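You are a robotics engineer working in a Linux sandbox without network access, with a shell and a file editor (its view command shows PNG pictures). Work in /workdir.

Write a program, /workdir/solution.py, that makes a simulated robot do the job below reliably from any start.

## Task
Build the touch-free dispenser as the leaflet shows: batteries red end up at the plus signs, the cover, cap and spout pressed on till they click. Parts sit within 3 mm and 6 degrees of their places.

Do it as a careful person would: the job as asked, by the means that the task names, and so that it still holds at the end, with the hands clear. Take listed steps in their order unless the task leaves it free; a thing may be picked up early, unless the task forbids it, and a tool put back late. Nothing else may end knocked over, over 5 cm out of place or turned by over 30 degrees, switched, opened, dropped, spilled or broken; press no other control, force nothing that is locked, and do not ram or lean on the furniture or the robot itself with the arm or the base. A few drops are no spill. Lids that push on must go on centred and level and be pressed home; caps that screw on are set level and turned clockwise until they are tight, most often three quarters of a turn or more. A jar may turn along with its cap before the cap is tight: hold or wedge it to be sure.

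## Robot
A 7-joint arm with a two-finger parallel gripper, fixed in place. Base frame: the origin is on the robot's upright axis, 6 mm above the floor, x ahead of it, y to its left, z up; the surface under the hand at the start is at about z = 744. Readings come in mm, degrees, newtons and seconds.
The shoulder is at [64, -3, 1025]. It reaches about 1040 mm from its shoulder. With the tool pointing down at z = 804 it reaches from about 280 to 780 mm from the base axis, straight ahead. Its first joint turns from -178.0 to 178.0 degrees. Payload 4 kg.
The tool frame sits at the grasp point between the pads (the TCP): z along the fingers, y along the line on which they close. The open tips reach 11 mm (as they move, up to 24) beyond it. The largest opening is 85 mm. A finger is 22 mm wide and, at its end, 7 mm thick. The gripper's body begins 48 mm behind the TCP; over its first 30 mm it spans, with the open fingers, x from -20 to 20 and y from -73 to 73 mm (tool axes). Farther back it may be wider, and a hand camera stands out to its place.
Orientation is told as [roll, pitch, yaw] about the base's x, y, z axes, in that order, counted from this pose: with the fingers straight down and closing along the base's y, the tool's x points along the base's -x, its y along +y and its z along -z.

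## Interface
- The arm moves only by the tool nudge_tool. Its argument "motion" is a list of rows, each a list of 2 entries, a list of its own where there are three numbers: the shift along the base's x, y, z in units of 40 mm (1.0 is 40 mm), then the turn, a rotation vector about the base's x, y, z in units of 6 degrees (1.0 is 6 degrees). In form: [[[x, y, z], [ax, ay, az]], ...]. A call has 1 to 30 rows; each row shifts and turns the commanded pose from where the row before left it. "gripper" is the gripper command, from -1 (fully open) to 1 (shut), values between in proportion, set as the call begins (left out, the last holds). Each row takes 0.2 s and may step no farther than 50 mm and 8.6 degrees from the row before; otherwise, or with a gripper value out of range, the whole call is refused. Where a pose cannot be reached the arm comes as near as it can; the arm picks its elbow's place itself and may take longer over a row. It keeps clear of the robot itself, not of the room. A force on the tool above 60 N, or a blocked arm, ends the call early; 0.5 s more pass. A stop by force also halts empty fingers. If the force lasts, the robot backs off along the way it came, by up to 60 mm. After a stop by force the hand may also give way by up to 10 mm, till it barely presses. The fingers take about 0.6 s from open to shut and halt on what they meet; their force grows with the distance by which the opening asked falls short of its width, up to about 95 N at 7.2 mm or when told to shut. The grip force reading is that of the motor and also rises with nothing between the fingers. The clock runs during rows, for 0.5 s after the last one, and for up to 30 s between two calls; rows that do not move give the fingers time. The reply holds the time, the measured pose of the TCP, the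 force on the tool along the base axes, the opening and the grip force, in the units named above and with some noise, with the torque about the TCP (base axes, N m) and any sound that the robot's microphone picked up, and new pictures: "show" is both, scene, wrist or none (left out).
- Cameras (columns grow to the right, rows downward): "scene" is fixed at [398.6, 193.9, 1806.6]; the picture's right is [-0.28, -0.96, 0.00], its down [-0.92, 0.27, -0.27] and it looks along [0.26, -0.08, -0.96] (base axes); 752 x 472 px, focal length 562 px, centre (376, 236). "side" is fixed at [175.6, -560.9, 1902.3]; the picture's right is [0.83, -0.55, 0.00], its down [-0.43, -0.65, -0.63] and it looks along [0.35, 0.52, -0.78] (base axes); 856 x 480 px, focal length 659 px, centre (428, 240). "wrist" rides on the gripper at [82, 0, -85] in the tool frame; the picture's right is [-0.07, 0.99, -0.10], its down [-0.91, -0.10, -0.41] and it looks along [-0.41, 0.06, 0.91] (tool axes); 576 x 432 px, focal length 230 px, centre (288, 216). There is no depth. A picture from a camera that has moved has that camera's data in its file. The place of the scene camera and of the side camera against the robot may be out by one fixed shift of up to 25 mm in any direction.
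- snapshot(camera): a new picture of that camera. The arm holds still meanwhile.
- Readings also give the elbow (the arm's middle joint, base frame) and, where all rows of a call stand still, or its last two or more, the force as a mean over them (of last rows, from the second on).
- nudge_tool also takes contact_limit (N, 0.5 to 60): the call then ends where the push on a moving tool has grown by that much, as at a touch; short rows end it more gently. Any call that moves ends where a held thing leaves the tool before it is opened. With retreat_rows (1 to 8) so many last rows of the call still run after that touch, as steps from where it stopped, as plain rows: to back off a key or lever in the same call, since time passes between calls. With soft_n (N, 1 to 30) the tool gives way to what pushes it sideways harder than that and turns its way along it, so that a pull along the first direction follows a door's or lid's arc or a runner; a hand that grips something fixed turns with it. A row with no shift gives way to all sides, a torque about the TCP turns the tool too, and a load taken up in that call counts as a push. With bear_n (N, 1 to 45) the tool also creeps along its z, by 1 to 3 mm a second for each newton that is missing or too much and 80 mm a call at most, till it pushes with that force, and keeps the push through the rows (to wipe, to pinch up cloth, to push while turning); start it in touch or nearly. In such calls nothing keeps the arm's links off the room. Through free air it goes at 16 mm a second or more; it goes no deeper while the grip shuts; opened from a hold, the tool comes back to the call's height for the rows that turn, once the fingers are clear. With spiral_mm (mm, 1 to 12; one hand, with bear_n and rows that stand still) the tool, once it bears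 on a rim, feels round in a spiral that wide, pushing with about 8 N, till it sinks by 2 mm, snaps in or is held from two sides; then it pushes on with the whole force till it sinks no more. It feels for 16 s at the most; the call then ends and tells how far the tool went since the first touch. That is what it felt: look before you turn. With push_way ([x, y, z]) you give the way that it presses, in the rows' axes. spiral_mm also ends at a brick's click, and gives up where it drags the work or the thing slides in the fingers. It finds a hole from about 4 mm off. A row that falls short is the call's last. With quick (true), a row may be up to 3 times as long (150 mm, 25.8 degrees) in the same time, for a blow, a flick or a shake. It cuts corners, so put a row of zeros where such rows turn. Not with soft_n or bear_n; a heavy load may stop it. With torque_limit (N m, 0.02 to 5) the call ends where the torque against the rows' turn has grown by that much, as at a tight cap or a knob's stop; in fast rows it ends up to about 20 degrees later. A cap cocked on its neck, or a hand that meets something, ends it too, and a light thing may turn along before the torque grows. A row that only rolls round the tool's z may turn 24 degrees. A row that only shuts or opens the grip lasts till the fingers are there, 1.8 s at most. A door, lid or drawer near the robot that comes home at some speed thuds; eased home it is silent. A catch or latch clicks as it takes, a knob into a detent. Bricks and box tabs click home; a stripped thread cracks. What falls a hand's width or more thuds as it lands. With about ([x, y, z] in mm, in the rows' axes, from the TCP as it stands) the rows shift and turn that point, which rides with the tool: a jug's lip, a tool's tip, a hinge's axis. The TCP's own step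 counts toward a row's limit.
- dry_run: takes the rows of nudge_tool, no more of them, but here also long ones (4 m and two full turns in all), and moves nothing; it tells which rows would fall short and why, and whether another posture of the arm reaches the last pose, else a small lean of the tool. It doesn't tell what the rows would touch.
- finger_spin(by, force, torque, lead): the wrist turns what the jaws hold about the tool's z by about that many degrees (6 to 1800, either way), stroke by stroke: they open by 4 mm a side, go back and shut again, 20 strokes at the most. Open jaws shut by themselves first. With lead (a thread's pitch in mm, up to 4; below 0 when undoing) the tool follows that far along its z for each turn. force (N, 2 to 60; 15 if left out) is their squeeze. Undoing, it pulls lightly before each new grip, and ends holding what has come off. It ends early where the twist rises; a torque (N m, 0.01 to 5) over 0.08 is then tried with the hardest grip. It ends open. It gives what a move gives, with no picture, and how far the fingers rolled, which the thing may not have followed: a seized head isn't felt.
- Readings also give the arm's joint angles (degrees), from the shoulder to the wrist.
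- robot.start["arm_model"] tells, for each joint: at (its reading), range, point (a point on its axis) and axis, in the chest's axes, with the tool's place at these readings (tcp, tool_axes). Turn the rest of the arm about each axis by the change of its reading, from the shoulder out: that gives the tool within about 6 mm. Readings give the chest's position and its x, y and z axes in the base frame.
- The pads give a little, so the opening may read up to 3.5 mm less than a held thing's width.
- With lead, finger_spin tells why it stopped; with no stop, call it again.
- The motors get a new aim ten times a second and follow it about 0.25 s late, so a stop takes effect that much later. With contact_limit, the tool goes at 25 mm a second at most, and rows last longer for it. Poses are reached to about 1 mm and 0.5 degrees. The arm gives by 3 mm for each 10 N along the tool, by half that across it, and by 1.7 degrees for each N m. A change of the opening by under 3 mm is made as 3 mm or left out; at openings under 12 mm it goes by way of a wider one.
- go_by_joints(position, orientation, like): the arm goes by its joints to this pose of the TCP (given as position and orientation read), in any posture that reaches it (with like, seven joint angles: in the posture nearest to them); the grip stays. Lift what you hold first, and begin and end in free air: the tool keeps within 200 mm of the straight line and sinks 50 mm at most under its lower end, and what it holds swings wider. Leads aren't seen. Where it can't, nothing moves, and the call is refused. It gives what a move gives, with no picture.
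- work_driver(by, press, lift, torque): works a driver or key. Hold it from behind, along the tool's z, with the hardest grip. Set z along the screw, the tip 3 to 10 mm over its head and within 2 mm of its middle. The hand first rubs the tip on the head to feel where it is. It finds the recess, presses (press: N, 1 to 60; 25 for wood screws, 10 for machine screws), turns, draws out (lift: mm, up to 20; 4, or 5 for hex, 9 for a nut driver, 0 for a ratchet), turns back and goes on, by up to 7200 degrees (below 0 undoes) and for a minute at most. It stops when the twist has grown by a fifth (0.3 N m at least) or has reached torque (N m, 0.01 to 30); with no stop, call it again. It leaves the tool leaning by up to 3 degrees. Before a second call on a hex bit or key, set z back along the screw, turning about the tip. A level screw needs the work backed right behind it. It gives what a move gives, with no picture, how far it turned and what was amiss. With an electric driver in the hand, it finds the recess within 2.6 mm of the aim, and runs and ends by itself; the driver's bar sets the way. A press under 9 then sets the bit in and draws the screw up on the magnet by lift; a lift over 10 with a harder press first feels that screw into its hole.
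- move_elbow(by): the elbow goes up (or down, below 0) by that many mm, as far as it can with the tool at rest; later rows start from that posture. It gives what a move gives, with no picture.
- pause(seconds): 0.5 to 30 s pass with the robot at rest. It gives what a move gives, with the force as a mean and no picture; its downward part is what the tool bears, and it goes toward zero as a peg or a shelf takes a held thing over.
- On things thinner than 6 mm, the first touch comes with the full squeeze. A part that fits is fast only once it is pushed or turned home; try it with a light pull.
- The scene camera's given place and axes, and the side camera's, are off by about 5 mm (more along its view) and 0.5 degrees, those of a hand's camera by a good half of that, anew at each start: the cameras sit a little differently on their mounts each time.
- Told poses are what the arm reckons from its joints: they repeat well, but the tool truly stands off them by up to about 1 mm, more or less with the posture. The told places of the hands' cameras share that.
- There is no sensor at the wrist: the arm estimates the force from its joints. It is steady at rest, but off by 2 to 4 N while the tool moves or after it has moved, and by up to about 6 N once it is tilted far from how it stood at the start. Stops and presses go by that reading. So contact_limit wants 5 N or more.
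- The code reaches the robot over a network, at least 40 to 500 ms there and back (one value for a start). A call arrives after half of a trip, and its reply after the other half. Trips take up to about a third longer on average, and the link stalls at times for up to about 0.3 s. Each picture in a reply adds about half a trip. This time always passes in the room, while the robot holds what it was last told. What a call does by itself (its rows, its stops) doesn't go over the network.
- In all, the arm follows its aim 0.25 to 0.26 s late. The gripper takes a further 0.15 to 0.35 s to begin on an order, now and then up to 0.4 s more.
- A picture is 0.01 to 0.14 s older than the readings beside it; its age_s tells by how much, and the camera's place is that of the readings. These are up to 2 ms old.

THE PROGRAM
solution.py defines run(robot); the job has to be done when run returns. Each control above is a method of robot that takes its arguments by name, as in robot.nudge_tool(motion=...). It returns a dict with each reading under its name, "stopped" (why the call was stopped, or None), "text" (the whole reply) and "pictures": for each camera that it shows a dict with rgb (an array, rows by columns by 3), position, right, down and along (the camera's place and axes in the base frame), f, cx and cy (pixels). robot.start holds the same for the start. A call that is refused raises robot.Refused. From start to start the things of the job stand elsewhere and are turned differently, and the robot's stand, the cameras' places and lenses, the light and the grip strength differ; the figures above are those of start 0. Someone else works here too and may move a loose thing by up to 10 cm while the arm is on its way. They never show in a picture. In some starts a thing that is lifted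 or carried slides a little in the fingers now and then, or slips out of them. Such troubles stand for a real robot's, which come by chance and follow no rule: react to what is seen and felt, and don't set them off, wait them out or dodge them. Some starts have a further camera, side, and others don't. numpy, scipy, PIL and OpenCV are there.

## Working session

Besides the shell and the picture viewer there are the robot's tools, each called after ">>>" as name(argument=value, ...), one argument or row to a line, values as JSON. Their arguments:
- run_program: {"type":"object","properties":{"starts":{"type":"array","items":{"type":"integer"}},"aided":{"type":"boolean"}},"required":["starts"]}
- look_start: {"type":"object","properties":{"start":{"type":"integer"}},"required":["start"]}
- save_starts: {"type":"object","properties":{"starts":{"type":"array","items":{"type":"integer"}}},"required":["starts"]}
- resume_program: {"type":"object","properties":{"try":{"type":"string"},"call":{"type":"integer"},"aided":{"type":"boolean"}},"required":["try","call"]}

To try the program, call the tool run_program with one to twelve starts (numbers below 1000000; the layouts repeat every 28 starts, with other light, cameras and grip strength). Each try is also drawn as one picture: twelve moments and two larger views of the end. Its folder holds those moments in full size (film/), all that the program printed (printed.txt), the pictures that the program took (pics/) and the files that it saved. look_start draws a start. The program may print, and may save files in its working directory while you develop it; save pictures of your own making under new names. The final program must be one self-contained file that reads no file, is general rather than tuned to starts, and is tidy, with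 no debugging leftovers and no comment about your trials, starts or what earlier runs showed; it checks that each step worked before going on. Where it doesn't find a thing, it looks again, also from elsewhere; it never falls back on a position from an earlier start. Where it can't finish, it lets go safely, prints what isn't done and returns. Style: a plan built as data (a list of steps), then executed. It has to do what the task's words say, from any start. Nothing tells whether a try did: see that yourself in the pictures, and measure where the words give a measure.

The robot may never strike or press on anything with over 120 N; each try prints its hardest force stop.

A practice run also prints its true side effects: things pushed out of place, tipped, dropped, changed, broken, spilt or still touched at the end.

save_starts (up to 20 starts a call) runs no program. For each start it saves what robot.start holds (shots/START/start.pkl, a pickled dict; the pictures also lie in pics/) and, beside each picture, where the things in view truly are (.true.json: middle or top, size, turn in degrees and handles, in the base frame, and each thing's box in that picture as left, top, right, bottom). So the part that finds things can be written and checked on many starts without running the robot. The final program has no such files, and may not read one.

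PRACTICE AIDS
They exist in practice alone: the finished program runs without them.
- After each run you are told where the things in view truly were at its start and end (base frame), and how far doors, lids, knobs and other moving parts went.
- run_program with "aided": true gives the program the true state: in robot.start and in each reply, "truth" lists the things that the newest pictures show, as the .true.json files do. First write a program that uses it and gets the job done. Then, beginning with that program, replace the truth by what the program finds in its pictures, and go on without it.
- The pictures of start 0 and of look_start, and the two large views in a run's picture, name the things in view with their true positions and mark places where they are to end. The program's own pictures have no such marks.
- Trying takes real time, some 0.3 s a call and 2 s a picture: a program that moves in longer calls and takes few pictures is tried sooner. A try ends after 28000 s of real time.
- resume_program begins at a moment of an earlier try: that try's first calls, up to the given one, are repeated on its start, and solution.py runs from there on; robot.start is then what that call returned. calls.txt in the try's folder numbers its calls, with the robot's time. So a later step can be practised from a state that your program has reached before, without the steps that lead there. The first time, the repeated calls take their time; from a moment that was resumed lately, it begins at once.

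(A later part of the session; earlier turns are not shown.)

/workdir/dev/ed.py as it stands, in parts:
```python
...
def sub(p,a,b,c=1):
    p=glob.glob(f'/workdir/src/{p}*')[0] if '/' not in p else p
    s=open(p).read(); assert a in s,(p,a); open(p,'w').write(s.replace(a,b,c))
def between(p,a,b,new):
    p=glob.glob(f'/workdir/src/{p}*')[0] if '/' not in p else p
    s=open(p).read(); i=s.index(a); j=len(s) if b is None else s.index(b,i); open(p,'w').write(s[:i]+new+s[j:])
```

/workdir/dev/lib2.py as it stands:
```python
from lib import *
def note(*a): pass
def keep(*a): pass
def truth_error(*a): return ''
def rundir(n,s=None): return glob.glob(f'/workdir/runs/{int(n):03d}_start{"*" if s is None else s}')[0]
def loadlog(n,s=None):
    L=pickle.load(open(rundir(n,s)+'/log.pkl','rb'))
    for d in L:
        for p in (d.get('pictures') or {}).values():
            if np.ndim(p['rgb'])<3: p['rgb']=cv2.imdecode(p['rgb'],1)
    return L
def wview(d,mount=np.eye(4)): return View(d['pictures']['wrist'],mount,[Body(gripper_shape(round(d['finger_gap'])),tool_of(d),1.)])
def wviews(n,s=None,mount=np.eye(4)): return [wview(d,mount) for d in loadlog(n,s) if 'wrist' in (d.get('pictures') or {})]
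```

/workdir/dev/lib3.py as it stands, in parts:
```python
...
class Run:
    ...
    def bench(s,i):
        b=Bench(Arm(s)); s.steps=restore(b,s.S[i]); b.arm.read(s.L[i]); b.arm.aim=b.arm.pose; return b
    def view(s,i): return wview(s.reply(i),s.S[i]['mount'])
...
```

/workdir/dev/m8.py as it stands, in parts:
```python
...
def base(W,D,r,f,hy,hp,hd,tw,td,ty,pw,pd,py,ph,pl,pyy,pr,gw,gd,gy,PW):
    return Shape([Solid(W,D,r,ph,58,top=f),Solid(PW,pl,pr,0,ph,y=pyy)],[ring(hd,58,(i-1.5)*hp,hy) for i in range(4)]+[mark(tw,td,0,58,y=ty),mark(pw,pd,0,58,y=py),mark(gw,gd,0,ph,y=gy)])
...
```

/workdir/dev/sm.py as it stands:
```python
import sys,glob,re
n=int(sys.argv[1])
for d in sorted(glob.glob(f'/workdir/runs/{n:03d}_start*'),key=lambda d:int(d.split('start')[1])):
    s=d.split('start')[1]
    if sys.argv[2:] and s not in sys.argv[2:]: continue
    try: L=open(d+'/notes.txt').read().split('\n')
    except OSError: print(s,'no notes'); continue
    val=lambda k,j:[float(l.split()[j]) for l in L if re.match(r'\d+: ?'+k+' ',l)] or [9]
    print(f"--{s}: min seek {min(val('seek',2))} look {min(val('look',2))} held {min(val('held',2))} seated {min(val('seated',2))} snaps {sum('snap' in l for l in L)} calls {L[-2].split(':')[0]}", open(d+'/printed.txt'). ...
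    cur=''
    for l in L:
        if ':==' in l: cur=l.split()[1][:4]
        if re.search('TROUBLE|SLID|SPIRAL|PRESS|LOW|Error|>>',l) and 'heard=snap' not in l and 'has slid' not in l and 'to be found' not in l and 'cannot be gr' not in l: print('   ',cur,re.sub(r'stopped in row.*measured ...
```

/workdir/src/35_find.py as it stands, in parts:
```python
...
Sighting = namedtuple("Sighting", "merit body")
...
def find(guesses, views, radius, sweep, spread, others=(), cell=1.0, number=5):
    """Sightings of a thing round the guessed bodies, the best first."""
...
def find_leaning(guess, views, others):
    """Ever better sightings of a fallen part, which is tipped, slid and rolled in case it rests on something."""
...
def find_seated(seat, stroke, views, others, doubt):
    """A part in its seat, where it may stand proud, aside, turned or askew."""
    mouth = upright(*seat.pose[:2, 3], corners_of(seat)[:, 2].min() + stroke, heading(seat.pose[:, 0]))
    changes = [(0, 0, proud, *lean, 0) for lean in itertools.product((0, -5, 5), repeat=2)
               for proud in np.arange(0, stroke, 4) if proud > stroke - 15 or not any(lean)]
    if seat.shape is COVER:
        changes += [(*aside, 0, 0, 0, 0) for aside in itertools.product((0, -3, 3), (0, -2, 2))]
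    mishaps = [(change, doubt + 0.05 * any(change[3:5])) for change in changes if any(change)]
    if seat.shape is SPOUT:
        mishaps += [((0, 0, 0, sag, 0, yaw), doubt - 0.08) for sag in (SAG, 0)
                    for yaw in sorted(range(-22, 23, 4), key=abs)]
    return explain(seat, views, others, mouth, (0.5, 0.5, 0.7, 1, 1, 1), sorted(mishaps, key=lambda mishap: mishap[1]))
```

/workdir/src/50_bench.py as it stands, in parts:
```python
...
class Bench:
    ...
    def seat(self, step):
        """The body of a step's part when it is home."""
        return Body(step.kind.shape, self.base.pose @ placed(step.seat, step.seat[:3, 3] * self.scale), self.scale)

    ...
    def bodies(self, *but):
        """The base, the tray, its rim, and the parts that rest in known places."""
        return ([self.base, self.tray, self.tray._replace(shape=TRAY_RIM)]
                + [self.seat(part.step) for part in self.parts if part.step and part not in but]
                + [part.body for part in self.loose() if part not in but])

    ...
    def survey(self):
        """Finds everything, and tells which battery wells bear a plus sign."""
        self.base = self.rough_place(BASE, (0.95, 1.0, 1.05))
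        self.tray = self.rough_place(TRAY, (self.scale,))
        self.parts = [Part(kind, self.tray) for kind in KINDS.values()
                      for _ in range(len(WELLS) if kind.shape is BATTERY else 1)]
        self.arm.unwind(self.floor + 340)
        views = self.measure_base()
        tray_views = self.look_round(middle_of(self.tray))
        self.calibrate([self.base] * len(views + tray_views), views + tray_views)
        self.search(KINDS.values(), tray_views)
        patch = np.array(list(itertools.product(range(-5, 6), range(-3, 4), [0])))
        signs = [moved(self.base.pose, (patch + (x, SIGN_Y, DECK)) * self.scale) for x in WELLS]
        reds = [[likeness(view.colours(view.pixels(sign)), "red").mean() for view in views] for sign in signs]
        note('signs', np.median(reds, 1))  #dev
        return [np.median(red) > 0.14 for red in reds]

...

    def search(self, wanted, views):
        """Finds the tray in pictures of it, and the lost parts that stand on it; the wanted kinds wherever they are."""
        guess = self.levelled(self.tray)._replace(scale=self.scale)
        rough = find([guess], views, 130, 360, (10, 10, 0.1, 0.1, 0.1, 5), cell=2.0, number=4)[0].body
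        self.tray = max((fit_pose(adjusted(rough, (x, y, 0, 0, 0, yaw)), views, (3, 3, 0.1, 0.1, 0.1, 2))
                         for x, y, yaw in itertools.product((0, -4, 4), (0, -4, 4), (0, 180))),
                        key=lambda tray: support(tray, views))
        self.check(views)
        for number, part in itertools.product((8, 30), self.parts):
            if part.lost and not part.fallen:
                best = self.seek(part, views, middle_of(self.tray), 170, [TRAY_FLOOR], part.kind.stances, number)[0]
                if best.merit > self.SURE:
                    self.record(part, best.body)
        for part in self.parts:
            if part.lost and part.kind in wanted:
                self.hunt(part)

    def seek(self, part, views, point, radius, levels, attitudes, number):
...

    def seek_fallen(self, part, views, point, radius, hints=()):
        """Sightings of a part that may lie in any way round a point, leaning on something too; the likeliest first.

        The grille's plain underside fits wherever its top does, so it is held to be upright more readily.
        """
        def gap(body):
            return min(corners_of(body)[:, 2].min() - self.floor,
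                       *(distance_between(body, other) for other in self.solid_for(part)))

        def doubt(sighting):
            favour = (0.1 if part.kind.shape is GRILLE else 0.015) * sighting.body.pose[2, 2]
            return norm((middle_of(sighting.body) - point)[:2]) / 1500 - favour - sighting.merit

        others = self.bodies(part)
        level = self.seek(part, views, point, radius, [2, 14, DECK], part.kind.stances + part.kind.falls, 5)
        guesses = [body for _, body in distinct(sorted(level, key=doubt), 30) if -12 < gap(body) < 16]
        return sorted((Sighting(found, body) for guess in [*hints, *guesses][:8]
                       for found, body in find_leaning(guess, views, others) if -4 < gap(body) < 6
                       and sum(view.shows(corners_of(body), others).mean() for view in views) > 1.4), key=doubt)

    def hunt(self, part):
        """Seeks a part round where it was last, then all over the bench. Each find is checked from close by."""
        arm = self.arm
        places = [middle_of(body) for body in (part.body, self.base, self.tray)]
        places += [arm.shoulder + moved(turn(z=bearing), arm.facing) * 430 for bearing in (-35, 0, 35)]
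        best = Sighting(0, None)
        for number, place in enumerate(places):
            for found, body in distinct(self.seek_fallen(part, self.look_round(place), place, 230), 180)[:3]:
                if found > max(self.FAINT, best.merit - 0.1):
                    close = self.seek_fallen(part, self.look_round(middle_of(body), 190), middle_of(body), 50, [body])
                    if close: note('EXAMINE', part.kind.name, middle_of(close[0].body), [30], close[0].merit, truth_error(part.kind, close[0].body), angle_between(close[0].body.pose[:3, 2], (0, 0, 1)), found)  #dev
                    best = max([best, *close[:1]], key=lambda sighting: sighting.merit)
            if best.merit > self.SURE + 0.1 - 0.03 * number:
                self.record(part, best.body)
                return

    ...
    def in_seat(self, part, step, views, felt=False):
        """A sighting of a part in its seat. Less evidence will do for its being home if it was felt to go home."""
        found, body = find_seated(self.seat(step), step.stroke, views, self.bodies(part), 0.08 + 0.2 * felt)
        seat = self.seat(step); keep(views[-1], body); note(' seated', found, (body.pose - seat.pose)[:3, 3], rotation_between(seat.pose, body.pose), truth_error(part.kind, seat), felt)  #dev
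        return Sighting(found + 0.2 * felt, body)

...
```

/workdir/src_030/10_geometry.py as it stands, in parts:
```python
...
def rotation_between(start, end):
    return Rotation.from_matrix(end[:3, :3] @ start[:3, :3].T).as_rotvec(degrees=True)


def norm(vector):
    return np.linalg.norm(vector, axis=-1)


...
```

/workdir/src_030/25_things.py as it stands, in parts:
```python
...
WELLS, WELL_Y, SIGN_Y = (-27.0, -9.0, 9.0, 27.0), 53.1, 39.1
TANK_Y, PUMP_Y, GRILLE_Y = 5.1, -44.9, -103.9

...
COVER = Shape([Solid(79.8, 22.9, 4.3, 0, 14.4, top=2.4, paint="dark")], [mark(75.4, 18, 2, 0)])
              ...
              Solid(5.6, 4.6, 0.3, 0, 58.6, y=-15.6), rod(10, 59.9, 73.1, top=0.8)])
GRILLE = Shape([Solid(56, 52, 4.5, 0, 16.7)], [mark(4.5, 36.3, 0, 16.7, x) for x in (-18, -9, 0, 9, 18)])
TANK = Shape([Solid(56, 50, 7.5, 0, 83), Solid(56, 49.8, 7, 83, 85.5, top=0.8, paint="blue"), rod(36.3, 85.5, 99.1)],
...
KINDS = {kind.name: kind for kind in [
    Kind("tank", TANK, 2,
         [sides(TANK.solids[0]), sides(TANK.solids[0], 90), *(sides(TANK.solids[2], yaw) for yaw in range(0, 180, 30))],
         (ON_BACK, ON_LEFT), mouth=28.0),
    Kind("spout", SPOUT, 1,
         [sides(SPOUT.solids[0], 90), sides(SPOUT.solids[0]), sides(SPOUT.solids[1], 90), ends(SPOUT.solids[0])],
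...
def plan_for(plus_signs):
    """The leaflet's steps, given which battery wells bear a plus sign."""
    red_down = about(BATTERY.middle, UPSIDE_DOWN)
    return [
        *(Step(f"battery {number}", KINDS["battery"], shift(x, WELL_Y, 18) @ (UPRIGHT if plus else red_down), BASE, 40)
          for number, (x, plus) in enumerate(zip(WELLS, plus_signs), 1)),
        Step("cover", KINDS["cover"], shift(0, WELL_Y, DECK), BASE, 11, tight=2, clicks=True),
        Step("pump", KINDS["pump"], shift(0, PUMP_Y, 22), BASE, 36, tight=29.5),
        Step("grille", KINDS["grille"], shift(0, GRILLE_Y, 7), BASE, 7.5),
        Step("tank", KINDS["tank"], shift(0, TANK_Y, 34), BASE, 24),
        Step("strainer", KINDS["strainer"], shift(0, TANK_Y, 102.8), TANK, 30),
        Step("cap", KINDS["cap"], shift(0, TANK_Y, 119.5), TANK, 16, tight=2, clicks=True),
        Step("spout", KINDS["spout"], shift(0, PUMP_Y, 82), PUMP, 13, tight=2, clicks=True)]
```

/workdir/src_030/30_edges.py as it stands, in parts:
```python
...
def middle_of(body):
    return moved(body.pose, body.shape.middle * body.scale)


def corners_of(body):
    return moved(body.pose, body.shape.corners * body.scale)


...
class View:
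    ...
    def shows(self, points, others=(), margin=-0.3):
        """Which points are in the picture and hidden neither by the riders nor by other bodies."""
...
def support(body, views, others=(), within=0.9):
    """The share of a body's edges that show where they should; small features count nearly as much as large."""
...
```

View /workdir/v/kv.png

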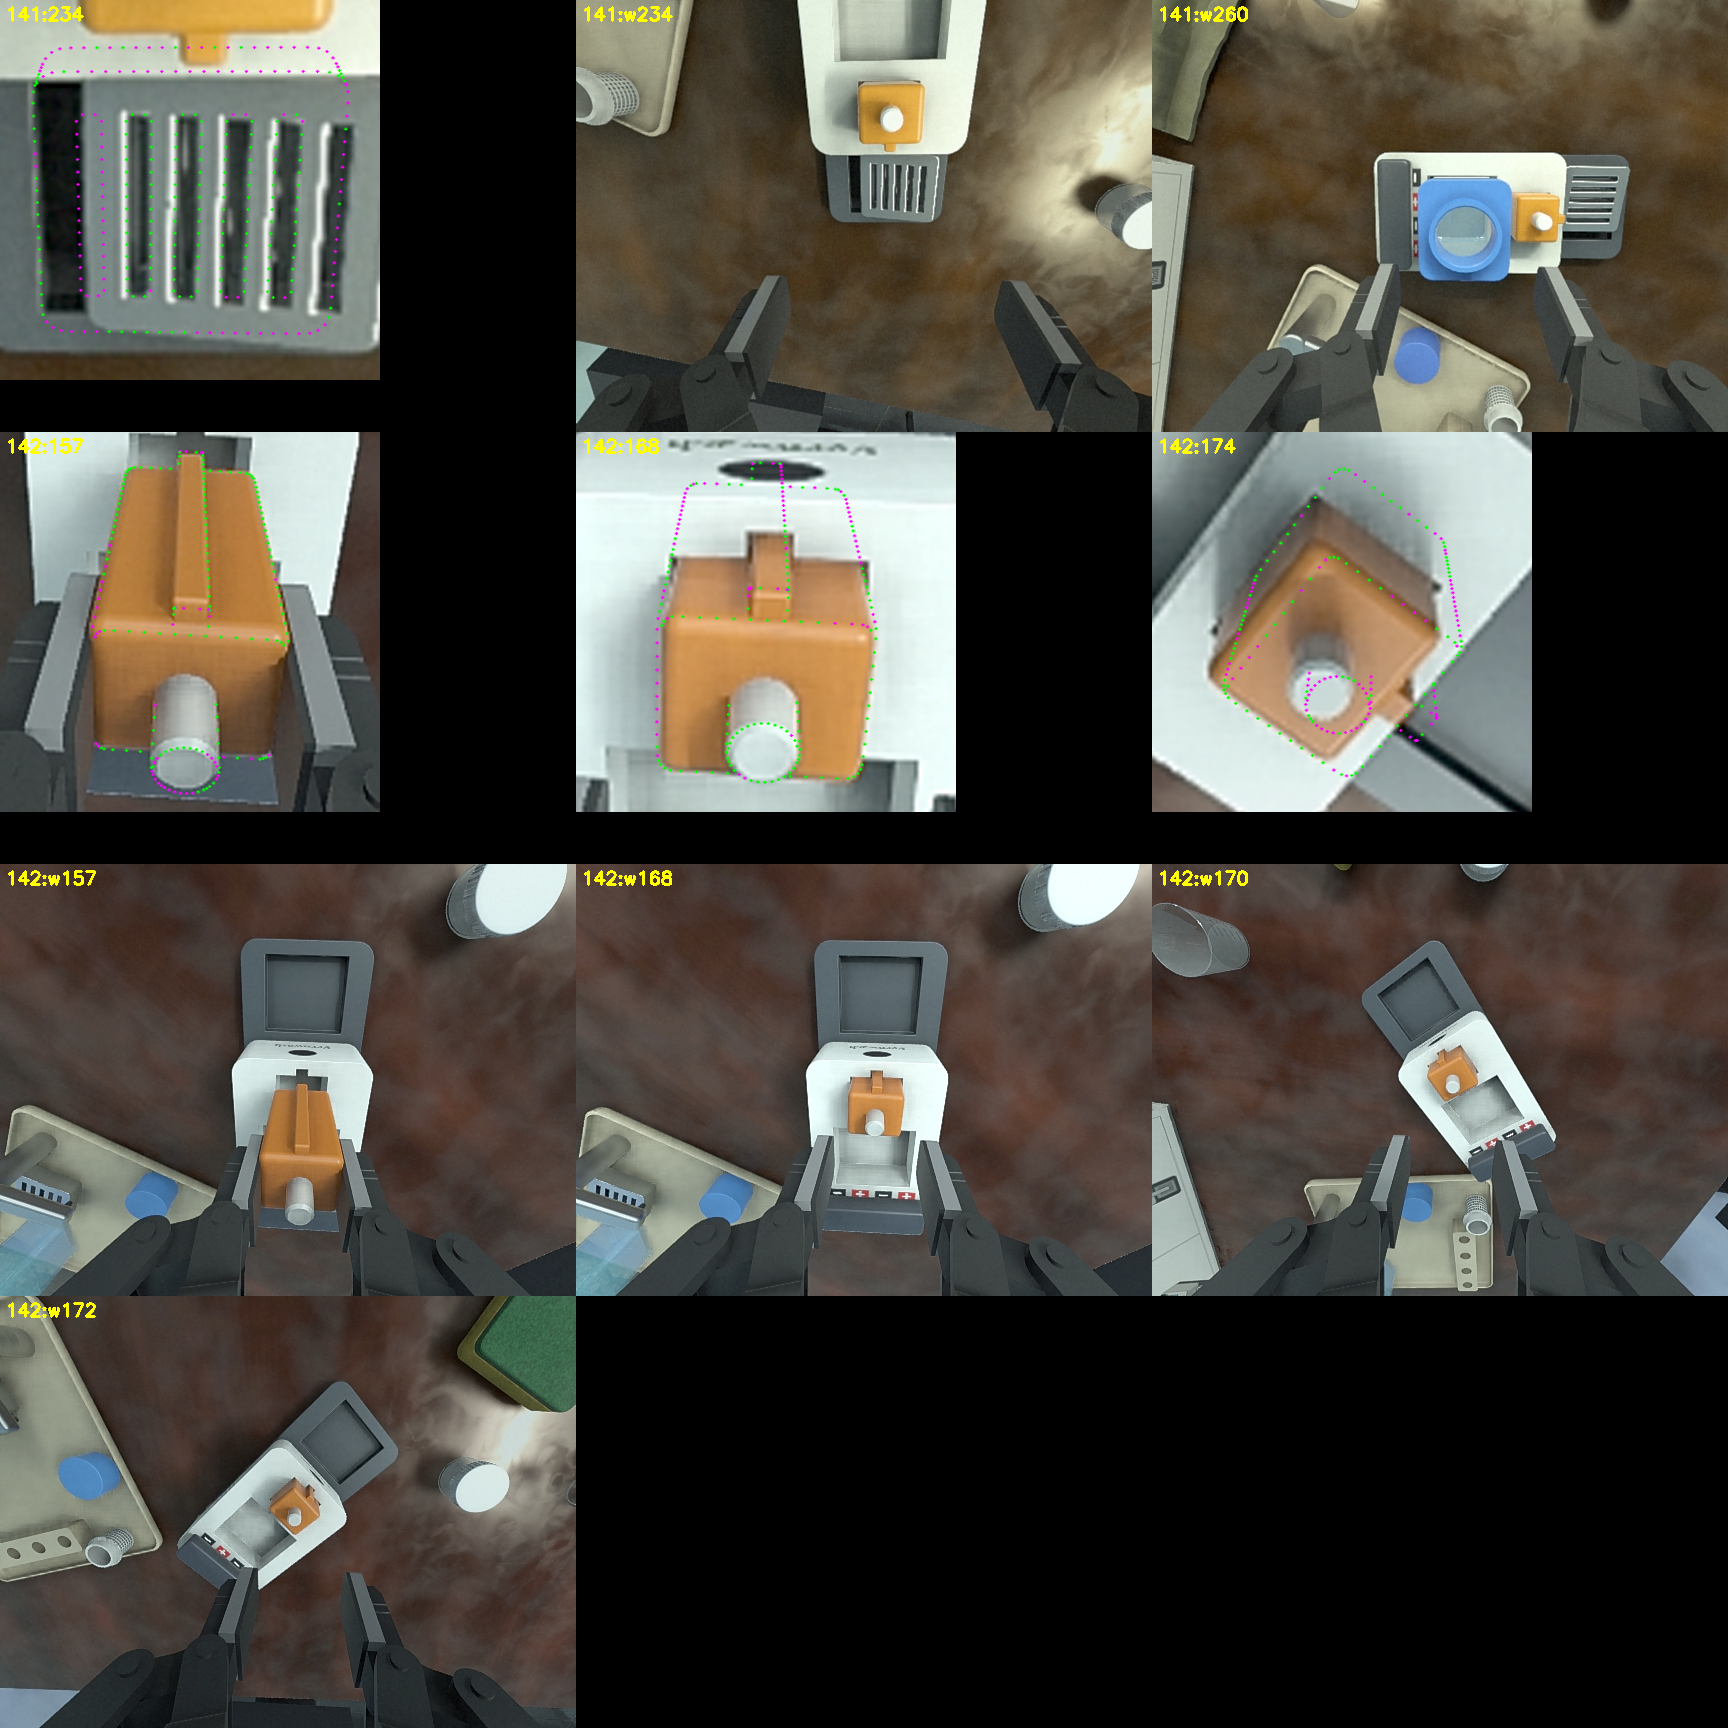

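```bash
cd /workdir && grep -A42 '== cover' runs/035_start139/notes.txt | cut -c1-170 | head -60; export OMP_NUM_THREADS=1 PYTHONPATH=$PYTHONPATH:dev; python dev/sm.py 35 | grep -v PRESS | cut -c1-120; grep -h dab runs/035*/notes.txt | awk '{print $3,$4,$6}' | sort | uniq -c
```

```text
117:== cover cover 4.25 True lean 18.18 w 23.55 t 263.40
120: look 0.92 [-0.03 0.41 -0.01]  
123: look 0.62 [-0.01 0.18 -0.01]  
124: down [0.29 0.00 -0.45] False
125: grip 0.65 39.00 [-0.91 0.05 2.54]
126: grip 0.65 58.40 [-0.86 0.04 2.61]
127: lift [-1.30 -0.50 0.10]
129: SLID 0.60 [0.11 0.02 1.55] [-0.04 -0.01 0.06]  23.80
131: held 0.65 [-0.09 -0.06 -0.19] [-0.02 -0.02 0.18]  23.80
132: align [-0.07 0.36] [-0.04 0.13 0.17]
133: align [0.07 0.37] [-0.04 0.13 0.07]
134: align [0.07 0.37] [-0.04 0.13 0.07]
135: align [0.07 0.37] [-0.04 0.13 0.07]
137: in 5.84 of 11.31 True [-0.80 -0.40 3.80] 0
138: SPIRAL 4.44 None [0.07 -0.82 9.41] [-0.66 0.20]
139:  push [541.40 -142.30 835.50] [0.60 1.60 11.90] 0
140:  push [541.50 -142.50 835.10] [-2.00 2.00 18.40] 0
141:  push [541.70 -142.50 835.00] [-4.20 0.90 23.40] 0
142:   >> heard=snap
142:  push [541.70 -142.40 833.20] [-4.70 0.60 26.00] 1
146: seated 0.83 [-0.50 0.10 0.16] [1.11 0.39 -0.38]  True
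146:== pump pump 0.40 True lean 0.64 w 32.60 t 335.50
149: look 0.94 [-0.15 -0.00 -0.03]  
152: look 0.95 [0.00 0.28 -0.41]  
153: down [-0.85 0.55 -0.83] False
154: grip 0.20 34.10 [0.33 0.16 2.31]
155: grip 0.20 55.50 [0.29 0.09 2.23]
156: lift [0.50 -0.10 0.00]
158: held 0.79 [-0.07 -0.01 -0.21] [-0.07 0.11 -0.09]  32.80
160: held 0.85 [0.01 -0.44 -0.20] [-0.07 0.16 -0.21]  32.80
160:LOW base 0.50
162: held 0.82 [0.10 0.15 -0.07] [0.05 0.04 -0.13]  32.80
162:TROUBLE the base is not where it was
162:== pump pump 0.01 True lean 0.10 w 32.60 t 372.10
164: held 0.83 [-0.17 0.10 0.24] [0.01 0.15 -0.08]  32.80
166: held 0.82 [-0.28 -0.06 0.08] [-0.01 0.25 -0.10]  32.80
167: align [0.04 0.26] [0.21 0.20 -0.26]
168: in 26.11 of 37.02 True [-1.10 -0.20 -0.40] 1
169:  push [632.40 -100.50 855.00] [-4.80 -0.10 4.00] 1
170:  push [632.30 -100.50 855.00] [-4.60 0.40 8.10] 1
171:  push [632.40 -100.70 852.20] [-2.80 -0.60 8.60] 1
172:  push [632.60 -100.60 850.00] [-3.40 -0.20 8.80] 1
173:  push [632.50 -100.70 846.20] [-3.40 -0.30 9.60] 1
--135: min seek 0.78 look 0.02 held 0.61 seated 0.75 snaps 3 calls 428 The dispenser is built.
    batt 54: SLID 0.73 [-0.71 -1.42 -0.12] [0.23 0.04 -0.02]  14.10
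    cap 284:TROUBLE the cap is not where it was
    spou 378: SLID 0.55 [0.20 0.36 -3.56] [-0.08 -0.00 0.88]  22.40
--136: min seek 0.75 look 0.79 held 0.7 seated 0.65 snaps 3 calls 306 The dispenser is built.
    batt 45:LOW battery 0.43 
--137: min seek 0.74 look 0.79 held 0.62 seated 0.49 snaps 3 calls 331 The dispenser is built.
    batt 45:LOW battery 0.35 
    pump 146: SLID 0.60 [0.06 -0.22 -1.50] [-0.20 -0.08 -0.08]  30.80
--138: min seek 0.39 look 0.51 held 0.55 seated 0.68 snaps 3 calls 358 The dispenser is built.
--139: min seek 0.8 look 0.62 held 0.65 seated 0.58 snaps 3 calls 372 The dispenser is built.
    cove 129: SLID 0.60 [0.11 0.02 1.55] [-0.04 -0.01 0.06]  23.80
    cove 138: SPIRAL 4.44 None [0.07 -0.82 9.41] [-0.66 0.20]
    pump 160:LOW base 0.50
    pump 162:TROUBLE the base is not where it was
    tank 257: SLID 0.66 [0.11 0.25 -2.24] [0.50 0.10 0.05]  51.10
    stra 294: SPIRAL 0.47 S [-0.46 -0.52 8.97] [0.64 -0.82]
    cap 317: SLID 0.79 [-0.01 0.27 1.78] [0.13 0.00 4.30]  42.90
--140: min seek 0.9 look 0.78 held 0.74 seated 0.57 snaps 3 calls 312 The dispenser is built.
    pump 152: SLID 0.73 [0.53 -1.37 -0.66] [0.19 0.13 -0.01]  33.20
    pump 154: SLID 0.77 [-0.56 0.50 -1.91] [0.49 0.20 -0.04]  33.20
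    pump 157: SPIRAL 28.32 None [-0.55 0.83 7.07] [-0.29 -0.87]
--141: min seek 0.7 look 0.78 held 0.66 seated 0.49 snaps 3 calls 364 The dispenser is built.
    gril 231:   >> heard=thud
    stra 289: SPIRAL 11.80 None [0.88 2.14 9.01] [1.06 -1.82]
--142: min seek 0.16 look 0.84 held 0.75 seated 0.47 snaps 1 calls 250 Not done: pump, grille, tank, strainer, cap, spou
    pump 164: SPIRAL -0.84 None [0.03 -0.65 6.99] [-4.06 2.46]
    pump 174:TROUBLE the pump is not in its place
--143: min seek 0.54 look 0.66 held 0.63 seated 0.71 snaps 3 calls 395 The dispenser is built.
    batt 145: SLID 0.75 [1.00 1.35 0.04] [0.02 0.21 0.02]  13.30
    pump 206: SPIRAL 26.88 None [-2.06 0.40 6.41] [0.80 2.29]
    spou 383: SPIRAL -0.18 S [-0.70 2.61 3.21] [0.09 -0.25]
--144: min seek 0.55 look 0.0 held 0.69 seated 0.6 snaps 3 calls 356 The dispenser is built.
--145: min seek 0.76 look 0.78 held 0.64 seated 0.62 snaps 3 calls 358 The dispenser is built.
    pump 169: SLID 0.77 [-0.05 0.12 -2.39] [0.15 0.09 0.02]  30.80
    spou 346: SPIRAL -0.36 None [-1.07 1.64 7.39] [0.79 -2.66]
--146: min seek 0.72 look 0.05 held 0.65 seated 0.69 snaps 3 calls 440 The dispenser is built.
    batt 30:TROUBLE the battery is not in the fingers
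    batt 75: SLID 0.70 [0.07 -0.12 -3.33] [-0.16 -0.03 0.09]  58.00
    batt 145: SLID 0.88 [0.17 0.26 -1.99] [0.26 0.03 0.00]  14.40
    cove 226:TROUBLE the cover is not where it was
      1 [-0.70 -1.21] False
      1 [-0.70 1.21] False
      1 [-0.70 1.21] True
      1 [-1.40 0.00] True
     45 [0.00 0.00] False
      3 [0.00 0.00] True
      2 [0.70 1.21] True
      1 [1.40 0.00] False
      2 [1.40 0.00] True
```

```bash
cd /workdir && cat src/40_arm.py; sed -n '/^def fit_pose/,/^def fit_mount/p' src/30_edges.py
```

```text
# ------------------------------------------------------------------- the arm

def hand_pose(point, yaw):
    """The hand at a point with its fingers straight down."""
    return upright(*point, yaw) @ DOWN


def lean_of(tool):
    """The rotation vector that tips an upright hand into this pose's direction."""
    axis = np.cross((0, 0, -1), tool[:3, 2])
    return unit(axis) * angle_between((0, 0, -1), tool[:3, 2])


class Arm:
    """Moves the hand, keeping track of the commanded pose and the latest readings."""

    STILL, TOUCH = [[0, 0, 0], [0, 0, 0]], 7.0

    def __init__(self, robot):
        self.robot, self.mount, self.clicks = robot, np.eye(4), 0
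        model = robot.start["arm_model"]
        joints = np.array(model["point"])
        self.shoulder = np.array(robot.start["chest position"]) + np.r_[joints[0, :2], joints[1, 2]]
        self.hand_length = norm(joints[5] - model["tcp"])
        self.upper_arm, self.forearm = norm(joints[3] - joints[1]), norm(joints[5] - joints[3])
        self.read(robot.start)
        self.aim, self.opening = self.pose, FULLY_OPEN
        self.camera = moved(inverse(self.pose), robot.start["pictures"]["wrist"]["position"])
        scene = View(robot.start["pictures"]["scene"])
        self.facing = self.outward(scene.on_level(scene.centre, ROUGH_FLOOR))

    def read(self, reply):
        self.reply, self.gap, self.squeeze = reply, reply["finger_gap"], reply["gripper_force"]
        self.force = np.array(reply.get("mean force", reply["wrist_force"]))
        self.pose = shift(*reply["position"])
        self.pose[:3, :3] = Rotation.from_euler("xyz", reply["orientation"], degrees=True).as_matrix() @ DOWN[:3, :3]
        self.clicks += any(word in str(reply.get("heard")) for word in ("snap", "click"))

    def outward(self, point):
        return unit((point - self.shoulder) * (1, 1, 0))

    def easy_yaw(self, point):
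        """The hand's yaw with the wrist in the middle of its range."""
        return heading(self.outward(point)) + 180

    def twist(self, tools):
        """How far the hand is turned from its easy yaw. Like the next three, it also takes a stack of poses."""
        side, along = tools[..., :3, 0], tools[..., :3, 2]
        levelled = side + side[..., 2:] / (1.0001 - along[..., 2:]) * (along + (0, 0, -1))
        return wrap(heading(levelled) - heading(self.outward(tools[..., :3, 3])))

    def wrist(self, tools):
        return tools[..., :3, 3] - self.hand_length * tools[..., :3, 2] - self.shoulder

    def spare_reach(self, tools):
        return self.upper_arm + self.forearm - norm(self.wrist(tools))

    def wrist_angles(self, tools):
        """The forearm's roll, the wrist's bend and the hand's roll, with the elbow up."""
        wrist, along = self.wrist(tools), tools[..., :3, 2]
        span, out = norm(wrist), unit(wrist * (1, 1, 0))
        slope = np.arcsin(wrist[..., 2] / span) - np.arccos(
            np.clip((self.forearm ** 2 + span ** 2 - self.upper_arm ** 2) / (2 * self.forearm * span), -1, 1))
        forearm = out * np.cos(slope)[..., None] + np.sin(slope)[..., None] * (0, 0, 1)
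        hinge, twist = unit(np.cross(along, forearm)), self.twist(tools)
        roll = np.degrees(np.arctan2(-dot(hinge, tools[..., :3, 0]), dot(hinge, tools[..., :3, 1])))
        return angle_between(hinge, np.cross(out, (0, 0, 1))), angle_between(forearm, along), twist + wrap(roll - twist)

    def strain(self, tools):
        """A cost for each pose that grows as the arm nears its limits, and is infinite beyond them."""
        swivel, bend, roll = self.wrist_angles(tools)
        spare, winding = self.spare_reach(tools), np.maximum(np.abs(roll), np.abs(self.twist(tools)))
        lean = angle_between(tools[..., :3, 2], (0, 0, -1))
        cost = (lean / 25) ** 2 + lean / 60 + 3 * ramp(spare, 40, 0) ** 2 + ramp(winding, 100, 175) ** 2
        cost = cost + ramp(bend, 45, 20) + ramp(bend, 100, 112)
        return np.where((spare > 5) & (bend > 20) & (bend < 112) & (swivel < 100) & (winding < 172) & (lean < 73),
                        cost, np.inf)

    def within_reach(self, tool, pivot=None, spare=15.0):
        """The pose, leant about the pivot just enough for the arm to reach it."""
        pivot = tool[:3, 3] if pivot is None else pivot
        lean = about(pivot, turn(*np.cross(self.outward(pivot), (0, 0, 0.25))))
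        for _ in range(240):
            if self.spare_reach(tool) >= spare and self.wrist_angles(tool)[1] < 113:
                break
            tool = lean @ tool
        return tool

    def unwind(self, height):
        """Takes up the plain posture, elbow up and wrist untwisted, over the middle of the bench."""
        point = np.r_[(self.shoulder + 500 * self.facing)[:2], height]
        yaw, posture = float(wrap(self.easy_yaw(point))), [float(heading(self.facing)), 25, 0, 70, 0, 85, 0]
        self.read(self.robot.go_by_joints(position=point.tolist(), orientation=[0, 0, yaw], like=posture))
        self.aim = self.pose

    def follow(self, poses, still=0, **options):
        """Goes through the poses, one a row; tells whether it got to the last."""
        rows = [[((end - start)[:3, 3] / 40).tolist(), (rotation_between(start, end) / 6).tolist()]
                for start, end in zip([self.aim] + poses, poses)] + [self.STILL] * still
        show = options.pop("show", "none")
        for first in range(0, len(rows), 30):
            self.read(self.robot.nudge_tool(motion=rows[first:first + 30], **options,
                                            show=show if first + 30 >= len(rows) else "none"))
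            if self.reply["stopped"] or "out of reach" in self.reply["text"] or "bear_n" in options:
                self.aim = self.pose
                return False
        self.aim = poses[-1] if poses else self.aim
        return True

    def line(self, goal, pace=10.0, **options):
        """Goes straight to a pose, at pace mm a row."""
        travel, rotation = (goal - self.aim)[:3, 3], rotation_between(self.aim, goal)
        count = int(max(norm(travel) / pace, norm(rotation) / 4)) + 1
        return self.follow([nudged(self.aim, np.r_[travel, rotation] * row / count)
                            for row in range(1, count + 1)], **options)

    def travel(self, goal, height, **options):
        """Rises to a height, swings over without winding the wrist past its ends, and sinks to the goal."""
        def coordinates(tool, z, twist):
            offset = tool[:3, 3] - self.shoulder
            return np.r_[norm(offset[:2]), heading(offset), z, twist, lean_of(tool)[:2]]

        def pose_at(radius, bearing, z, twist, lean_x, lean_y):
            point = np.r_[self.shoulder[:2] + radius * turn(z=bearing)[:2, 0], z]
            spare = min(15.0, *(self.spare_reach(end) + norm(point - end[:3, 3]) / 10 for end in (self.aim, goal)))
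            return self.within_reach(nudged(hand_pose(point, bearing + 180 + twist), (0, 0, 0, lean_x, lean_y, 0)),
                                     spare=spare - 0.01)

        joint = self.reply["joint angles"][6]
        twists = joint + wrap(self.twist(self.aim) - joint), self.twist(goal)
        corners = np.array([coordinates(self.aim, self.aim[2, 3], twists[0]),
                            coordinates(self.aim, max(height, self.aim[2, 3]), twists[0]),
                            coordinates(goal, max(height, goal[2, 3]), twists[1]),
                            coordinates(goal, goal[2, 3], twists[1])])
        poses = []
        for start, end in zip(corners, corners[1:]):
            rows = norm((end - start) / (36, 3, 34, 9, 4, 4))
            count = int(rows + 1.5 * np.sqrt(rows) + 0.9)
            poses += [pose_at(*start + (end - start) * (1 - np.cos(np.pi * row / count)) / 2)
                      for row in range(1, count + 1)]
        return self.follow(self.eased(poses[:-1] + [goal]), **options)

    def eased(self, poses):
        """The same way, with rows put in wherever one would be too long."""
        way = [self.aim]
        for pose in poses:
            start, step = way[-1], np.r_[(pose - way[-1])[:3, 3], rotation_between(way[-1], pose)]
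            count = int(max(norm(step[:3]) / 45, norm(step[3:]) / 8.4)) + 1
            way += [nudged(start, step * row / count) for row in range(1, count + 1)]
        return way[1:]

    def trim(self, point, error):
        """Shifts a point of the hand by a hair. The wrist does it, as its steps are finer than the shoulder's."""
        wrist = self.wrist(self.aim) + self.shoulder
        rotation = np.degrees(np.cross(point - wrist, error)) / norm(point - wrist) ** 2
        self.line(about(wrist, turn(*rotation)) @ self.aim, still=1)

    def sink(self, height, pace=3.0):
        """Goes straight down till the TCP is at a height or the hand touches something."""
        self.line(shift(z=height - self.pose[2, 3]) @ self.aim, pace, contact_limit=self.TOUCH)

    def bear_down(self, force, done, track):
        """Pushes down harder and harder, up to a force or till done(), and eases off again.

        The arm bends sideways under the push, so the hand is steered back onto the upright through the track.
        """
        start = self.aim
        while not done() and self.force[2] < force and start[2, 3] - self.aim[2, 3] < 100:
            give = 0.2 * unit(self.force[:2]) * np.clip(norm(self.force[:2]) - 2, 0, 5)
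            drift = np.clip((self.pose - track)[:2, 3], -2, 2)
            change = np.r_[give - 0.6 * drift, -3.0, 0.4 * rotation_between(self.pose, track)]
            if not self.line(nudged(self.aim, change), pace=2):
                break
            note('  push', self.pose[:3, 3], self.force, self.clicks)  #dev
        self.line(self.pose, pace=5)

    def set_gap(self, gap):
        gap = float(np.clip(gap, 0, FULLY_OPEN))
        if gap != self.opening:
            self.opening = gap
            self.follow([], still=1, gripper=1 - 2 * gap / FULLY_OPEN)

    def picture(self):
        """A wrist picture, taken once the hand has come to rest."""
        self.follow([], still=1, show="wrist")
        return View(self.reply["pictures"]["wrist"], self.mount, [Body(gripper_shape(round(self.gap)), self.pose, 1.0)])

    def look(self):
        """A picture in free air; later moves are reckoned from where the hand then truly stands."""
        view = self.picture()
        self.aim = self.pose
        return view

    def fixed_views(self):
        for camera in ("scene", "side"):
            if camera in self.robot.start["pictures"]:
                yield View(self.robot.snapshot(camera=camera)["pictures"][camera])
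def fit_pose(body, views, spread, others=(), reaches=(5, 3, 2, 1.5), frame=None):
    """A body laid on the pictures' edges; the spread is that of its shift, turn and growth."""
    change = fit_edges(lambda trial: [adjusted(body, trial, frame)] * len(views), spread, views, others, reaches)
    return adjusted(body, change, frame)


def fit_mount(guides, views):
```

```bash
cd /workdir && export OMP_NUM_THREADS=1 PYTHONPATH=$PYTHONPATH:dev; python - <<'E'
from lib3 import *
r=Run(35,139)
for i in range(131,147):
    L=r.L[i]; print(i,L['t'],L['position'],L['orientation'],L['wrist_force'],L['ft_torque'],L['finger_gap'],{k:v for k,v in L['call'][1].items() if k not in('motion','show')})
print([l for l in r.L[138]['text'].split('\n') if 'since' in l or 'drag' in l])
for i in (131,146,149):
    b=r.bench(i); v=r.view(i)
    s=find([b.base],[v],25,12,(3,3,.1,.1,.1,2),b.bodies()[1:],number=3)[0]
    print(i,s.merit,(s.body.pose-b.base.pose)[:3,3].round(1),rotation_between(b.base.pose,s.body.pose).round(1), support(b.base,[v],b.bodies()[1:]))
E
grep -h SPIRAL runs/03[125]*/notes.txt | wc -l; for n in 31 32; do python dev/sm.py $n | grep -E 'SPIRAL' | cut -c1-90; done
```

```text
131 299.9 [542.2, -142.4, 858.8] [0.0, -18.1, 106.5] [-0.3, -0.4, 1.5] [-0.18, 0.02, 0.01] 23.8 {}
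132 302.1 [542.7, -142.5, 845.0] [0.0, -18.2, 105.5] [-0.5, 0.0, 1.2] [-0.22, 0.06, 0.13] 23.8 {'contact_limit': 7.0}
133 303.2 [542.6, -142.5, 845.1] [0.0, -18.2, 105.6] [-0.4, 0.0, 1.2] [-0.23, 0.06, 0.14] 23.8 {}
134 304.3 [542.6, -142.5, 845.1] [0.0, -18.2, 105.6] [-0.3, 0.1, 1.2] [-0.24, 0.08, 0.14] 23.8 {}
135 305.4 [542.6, -142.5, 845.1] [0.0, -18.2, 105.6] [-0.4, 0.0, 1.2] [-0.22, 0.07, 0.13] 23.8 {}
136 306.5 [543.3, -141.1, 845.1] [0.0, -18.2, 105.6] [-1.0, -0.4, 1.2] [-0.17, -0.06, 0.05] 23.8 {}
137 308.4 [543.1, -142.3, 837.1] [0.0, -18.6, 105.6] [-0.8, -0.4, 3.8] [0.0, 0.04, -0.02] 23.8 {'contact_limit': 7.0}
138 325.7 [542.1, -141.9, 835.7] [-0.4, -18.8, 108.0] [1.8, 1.4, 9.1] [0.37, 0.06, -0.3] 23.8 {'bear_n': 10, 'spiral_mm': 3, 'push_way': [0, 0, -1]}
139 326.8 [541.4, -142.3, 835.5] [-0.1, -19.0, 106.7] [0.6, 1.6, 11.9] [0.56, 0.29, 0.12] 23.8 {}
140 328.0 [541.5, -142.5, 835.1] [0.0, -19.4, 106.6] [-2.0, 2.0, 18.4] [0.65, 0.43, 0.17] 23.8 {}
141 329.1 [541.7, -142.5, 835.0] [0.2, -19.3, 106.5] [-4.2, 0.9, 23.4] [0.91, 0.61, 0.17] 23.8 {}
142 330.3 [541.7, -142.4, 833.2] [0.3, -19.0, 105.8] [-4.7, 0.6, 26.0] [1.06, 0.6, 0.36] 23.8 {}
143 331.4 [541.6, -142.4, 833.2] [0.3, -19.0, 105.7] [2.1, 1.3, 8.5] [0.18, 0.03, 0.25] 23.8 {}
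144 333.1 [541.6, -142.4, 833.1] [0.3, -19.1, 105.8] [0.0, 0.5, 1.6] [-0.16, -0.01, 0.03] 30.4 {'gripper': 0.281234932989346}
145 334.6 [542.8, -154.6, 863.3] [0.7, -18.4, 105.1] [-0.3, 0.0, 0.7] [-0.12, -0.08, 0.03] 30.4 {}
146 335.5 [542.7, -154.1, 862.8] [0.7, -18.5, 105.2] [-0.2, -0.1, 0.9] [-0.11, -0.07, 0.03] 30.4 {}
['the tool went since the first touch: [-1.1, 0.5, -0.5]']
131 0.7171316961462677 [ 0.2  0.2 -0. ] [ 0.   0.1 -0.3] 0.6976737906713194
146 0.8602601000437731 [-0.4 -3.4 -0. ] [-0.   0.1 -4.4] 0.3436790040467447
149 0.0 [ 15. -13.   0.] [0. 0. 0.] 0.0
25
    pump 148: SPIRAL 32.64 None [-1.20 -0.10 6.06] [0.37 0.20]
    stra 286: SPIRAL -0.37 S [-0.06 1.96 5.93] [-1.96 0.37]
    batt 37: SPIRAL 1.06 S [0.70 -0.10 5.07] [-1.23 -1.77]
    pump 142: SPIRAL 19.67 None [0.80 -0.53 7.76] [0.20 -0.26]
    spou 297: SPIRAL -1.02 S [1.08 -0.97 6.95] [-3.06 2.23]
    spou 320: SPIRAL -0.97 S [0.81 -0.70 5.56] [-2.42 -2.98]
    tank 205: SPIRAL 40.71 S [0.85 4.24 7.69] [-6.12 11.27]
    pump 137: SPIRAL 30.67 None [-2.60 -1.18 8.72] [-0.65 1.04]
    pump 153: SPIRAL 28.27 None [0.20 -1.28 6.79] [0.52 0.08]
    spou 308: SPIRAL 0.66 None [0.86 -1.27 5.86] [-1.65 -1.21]
    pump 158: SPIRAL 32.04 None [-0.29 -2.40 7.15] [-1.26 -1.07]
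    spou 326: SPIRAL -4.55 S [-0.71 -0.34 6.66] [-4.09 0.32]
    batt 86: SPIRAL 0.41 S [-1.47 1.02 4.21] [0.05 1.46]
    batt 100: SPIRAL -0.26 None [-0.92 -0.35 5.67] [2.18 -0.84]
    pump 162: SPIRAL 27.78 S [-2.39 -2.40 6.84] [0.37 -0.08]
    tank 259: SPIRAL -0.22 S [0.93 -0.53 4.77] [0.09 0.33]
    spou 319: SPIRAL -1.08 None [-1.92 -0.74 7.77] [-0.10 -1.66]
```

```bash
cd /workdir && python - <<'E'
import glob,re,collections
D=collections.defaultdict(list)
for f in sorted(glob.glob('runs/0[23]*/notes.txt')):
    cur=None
    for l in open(f):
        m=re.search(r'== (.*) (\w+) [\d.]+ (True|False)',l)
        if m: cur=m.group(2)+('' if m.group(3)=='True' else '-peg')
        m=re.search(r': in ([-\d.]+) of ([\d.]+)',l)
        if m: D[cur].append(float(m.group(1)))
import numpy as np
for k,v in D.items():
    c=collections.Counter(int(np.floor(x)) for x in v); print(k,sorted(c.items()))
E
grep -B3 -A12 -h 'SPIRAL' runs/035_start14[35]/notes.txt | tail -38 | cut -c1-130
```

```text
battery [(-2, 4), (-1, 93), (0, 92), (1, 19), (2, 4), (38, 3), (39, 2), (40, 2), (42, 3), (52, 1), (53, 1), (54, 2), (55, 2)]
cover [(-10, 1), (-9, 1), (-1, 2), (0, 3), (1, 12), (2, 16), (3, 15), (4, 2), (5, 1), (12, 7)]
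pump [(-1, 3), (0, 6), (1, 1), (18, 1), (24, 2), (25, 3), (26, 3), (27, 1), (28, 4), (30, 4), (31, 7), (32, 7), (33, 3), (34, 6), (35, 1)]
grille [(-2, 6), (-1, 33), (0, 11), (1, 1)]
tank [(-2, 2), (-1, 36), (0, 8), (3, 1), (13, 1), (14, 3), (15, 1), (20, 1), (46, 1)]
strainer [(-1, 10), (0, 30), (1, 2), (12, 2), (13, 2)]
cap [(0, 25), (1, 12), (12, 2), (13, 5), (14, 2), (15, 2)]
spout [(-6, 1), (-1, 10), (0, 30), (1, 2), (2, 1), (3, 1), (8, 3), (10, 2), (11, 2), (12, 1)]
spout-peg [(-3, 1), (-1, 1), (0, 1)]
219: seated 0.82 [0.21 0.67 25.68] [-0.93 -0.13 0.05]  False
223: PRESS 25.79 [0.05 1.79 25.67] [-0.00 -0.00 0.00]
224:  push [148.80 -591.60 896.90] [0.30 3.20 4.10] 1
225:  push [149.20 -593.10 896.60] [0.70 2.30 7.80] 1
226:  push [149.20 -593.20 896.50] [0.70 2.10 11.80] 1
227:  push [148.90 -594.70 896.30] [0.90 1.40 15.80] 1
228:  push [148.60 -594.90 896.20] [1.00 -0.70 17.70] 1
229:  push [148.50 -594.50 894.70] [0.90 0.20 21.10] 1
--
379: align [0.31 0.06] [0.21 0.09 -0.23]
380: align [0.31 0.06] [0.21 0.09 -0.23]
382: in 8.82 of 12.39 True [-0.20 1.10 -1.40] 2
383: SPIRAL -0.18 stopped in row 2: it sank and bears again, or is held from two sides; the commanded pose is now the measured one
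384:  push [145.90 -590.50 893.10] [-0.20 2.60 3.00] 2
385:  push [145.70 -590.10 893.00] [-0.40 5.00 7.00] 2
386:  push [145.60 -590.00 892.90] [-0.40 4.80 10.60] 2
387:  push [145.90 -590.40 892.80] [-1.40 5.60 14.70] 2
388:  push [146.00 -590.10 892.70] [-1.10 3.60 17.30] 2
389:  push [145.90 -590.10 892.90] [-1.40 4.80 21.80] 2
390:   >> heard=snap
390:  push [146.20 -591.00 892.10] [-0.90 6.20 26.10] 3
394: seated 0.71 [-0.24 -0.05 -0.22] [-0.34 0.17 -0.04]  True
395:cpu 264.02
--
342: align [-0.18 0.57] [-0.29 -0.11 -0.00]
343: align [0.42 -0.43] [-0.29 -0.11 -0.00]
345: in 8.64 of 12.56 True [1.00 0.90 1.20] 2
346: SPIRAL -0.36 None [-1.07 1.64 7.39] [0.79 -2.66]
347:  push [668.20 26.90 874.80] [-2.10 4.90 10.30] 2
348:  push [667.90 27.50 874.90] [-2.30 3.80 14.10] 2
349:  push [667.90 28.10 874.60] [-3.40 2.90 18.30] 2
350:  push [667.70 28.60 874.50] [-2.70 1.90 22.20] 2
351:  push [668.10 28.80 874.50] [-4.30 1.60 26.80] 2
352:  push [667.80 29.10 874.40] [-4.20 0.50 31.10] 2
353:   >> heard=snap
353:  push [667.30 29.10 873.60] [-3.80 0.70 34.80] 3
357: seated 0.75 [0.27 0.13 -0.55] [0.00 -0.23 0.12]  True
358:cpu 91.75
```

```bash
cd /workdir && rm -rf src_035 && cp -r src src_035 && export OMP_NUM_THREADS=1 PYTHONPATH=$PYTHONPATH:dev; cat dev/ed.py; grep -n "^LIFT\|HOVER\b.*=" src/45_grips.py; python - <<'E'
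from ed import *
sub('25','BASE, 11, tight=2, clicks=True)','BASE, 11, tight=5, clicks=True)')
sub('35','''    if seat.shape is COVER:
        changes += [(*aside, 0, 0, 0, 0) for aside in itertools.product((0, -3, 3), (0, -2, 2))]
''','''    if seat.shape is COVER:
        changes += [(*aside, 0, 0, 0, 0) for aside in itertools.product((0, -3, 3), (0, -2, 2))]
    if seat.shape is GRILLE:
        changes += [(aside * seat.scale, 0.1, 4.5, 0.1, -8 * np.sign(aside), 0.1) for aside in SLOTS]
''')
sub('25','for x in (-18, -9, 0, 9, 18)])','for x in SLOTS])')
sub('25','TANK_Y, PUMP_Y, GRILLE_Y = 5.1, -44.9, -103.9','TANK_Y, PUMP_Y, GRILLE_Y, SLOTS = 5.1, -44.9, -103.9, (-18.0, -9.0, 0.0, 9.0, 18.0)')
sub('50','self.search(KINDS.values(), tray_views)','self.search(tray_views)')
sub('50','''    def search(self, wanted, views):
        """Finds the tray in pictures of it, and the lost parts that stand on it; the wanted kinds wherever they are."""
''','''    def search(self, views, step=None):
        """Finds the tray in pictures of it and the lost parts on it; then the others, or those that a step needs."""
''')
sub('50','''            if part.lost and part.kind in wanted:
                self.hunt(part)
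''','''            if part.lost and (step is None or part.kind is step.kind):
                self.hunt(part, step)
''')
sub('50','''    def seek_fallen(self, part, views, point, radius, hints=()):
        """Sightings of a part that may lie in any way round a point, leaning on something too; the likeliest first.
''','''    def seek_fallen(self, part, step, views, point, radius, hints=()):
        """Sightings of a part that may lie or lean in any way round a point, in its seat too; the likeliest first.
''')
between('50','        return sorted((Sighting(found, body) for guess in [*hints','    def hunt(self, part):','''        sightings = [Sighting(found, body) for guess in [*hints, *guesses][:8]
                     for found, body in find_leaning(guess, views, others) if -4 < gap(body) < 6
                     and sum(view.shows(corners_of(body), others).mean() for view in views) > 1.4]
        if step and norm((middle_of(self.seat(step)) - point)[:2]) < radius:
            sightings.append(self.in_seat(part, step, views))
        return sorted(sightings, key=doubt)

''')
E
sed -n '/def seek_fallen/,/def record/p' src/50_bench.py
```

```text
import glob
def sub(p,a,b,c=1):
    p=glob.glob(f'/workdir/src/{p}*')[0] if '/' not in p else p
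    s=open(p).read(); assert a in s,(p,a); open(p,'w').write(s.replace(a,b,c))
def between(p,a,b,new):
    p=glob.glob(f'/workdir/src/{p}*')[0] if '/' not in p else p
    s=open(p).read(); i=s.index(a); j=len(s) if b is None else s.index(b,i); open(p,'w').write(s[:i]+new+s[j:])
8:PICK_PLAY, RELEASE_PLAY, LIFT, HOVER = 10.0, 7.0, 26.0, 16.0
    def seek_fallen(self, part, step, views, point, radius, hints=()):
        """Sightings of a part that may lie or lean in any way round a point, in its seat too; the likeliest first.

        The grille's plain underside fits wherever its top does, so it is held to be upright more readily.
        """
        def gap(body):
            return min(corners_of(body)[:, 2].min() - self.floor,
                       *(distance_between(body, other) for other in self.solid_for(part)))

        def doubt(sighting):
            favour = (0.1 if part.kind.shape is GRILLE else 0.015) * sighting.body.pose[2, 2]
            return norm((middle_of(sighting.body) - point)[:2]) / 1500 - favour - sighting.merit

        others = self.bodies(part)
        level = self.seek(part, views, point, radius, [2, 14, DECK], part.kind.stances + part.kind.falls, 5)
        guesses = [body for _, body in distinct(sorted(level, key=doubt), 30) if -12 < gap(body) < 16]
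        sightings = [Sighting(found, body) for guess in [*hints, *guesses][:8]
                     for found, body in find_leaning(guess, views, others) if -4 < gap(body) < 6
                     and sum(view.shows(corners_of(body), others).mean() for view in views) > 1.4]
        if step and norm((middle_of(self.seat(step)) - point)[:2]) < radius:
            sightings.append(self.in_seat(part, step, views))
        return sorted(sightings, key=doubt)

    def hunt(self, part):
        """Seeks a part round where it was last, then all over the bench. Each find is checked from close by."""
        arm = self.arm
        places = [middle_of(body) for body in (part.body, self.base, self.tray)]
        places += [arm.shoulder + moved(turn(z=bearing), arm.facing) * 430 for bearing in (-35, 0, 35)]
        best = Sighting(0, None)
        for number, place in enumerate(places):
            for found, body in distinct(self.seek_fallen(part, self.look_round(place), place, 230), 180)[:3]:
                if found > max(self.FAINT, best.merit - 0.1):
                    close = self.seek_fallen(part, self.look_round(middle_of(body), 190), middle_of(body), 50, [body])
                    if close: note('EXAMINE', part.kind.name, middle_of(close[0].body), [30], close[0].merit, truth_error(part.kind, close[0].body), angle_between(close[0].body.pose[:3, 2], (0, 0, 1)), found)  #dev
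                    best = max([best, *close[:1]], key=lambda sighting: sighting.merit)
            if best.merit > self.SURE + 0.1 - 0.03 * number:
                self.record(part, best.body)
                return

    def record(self, part, body):
```

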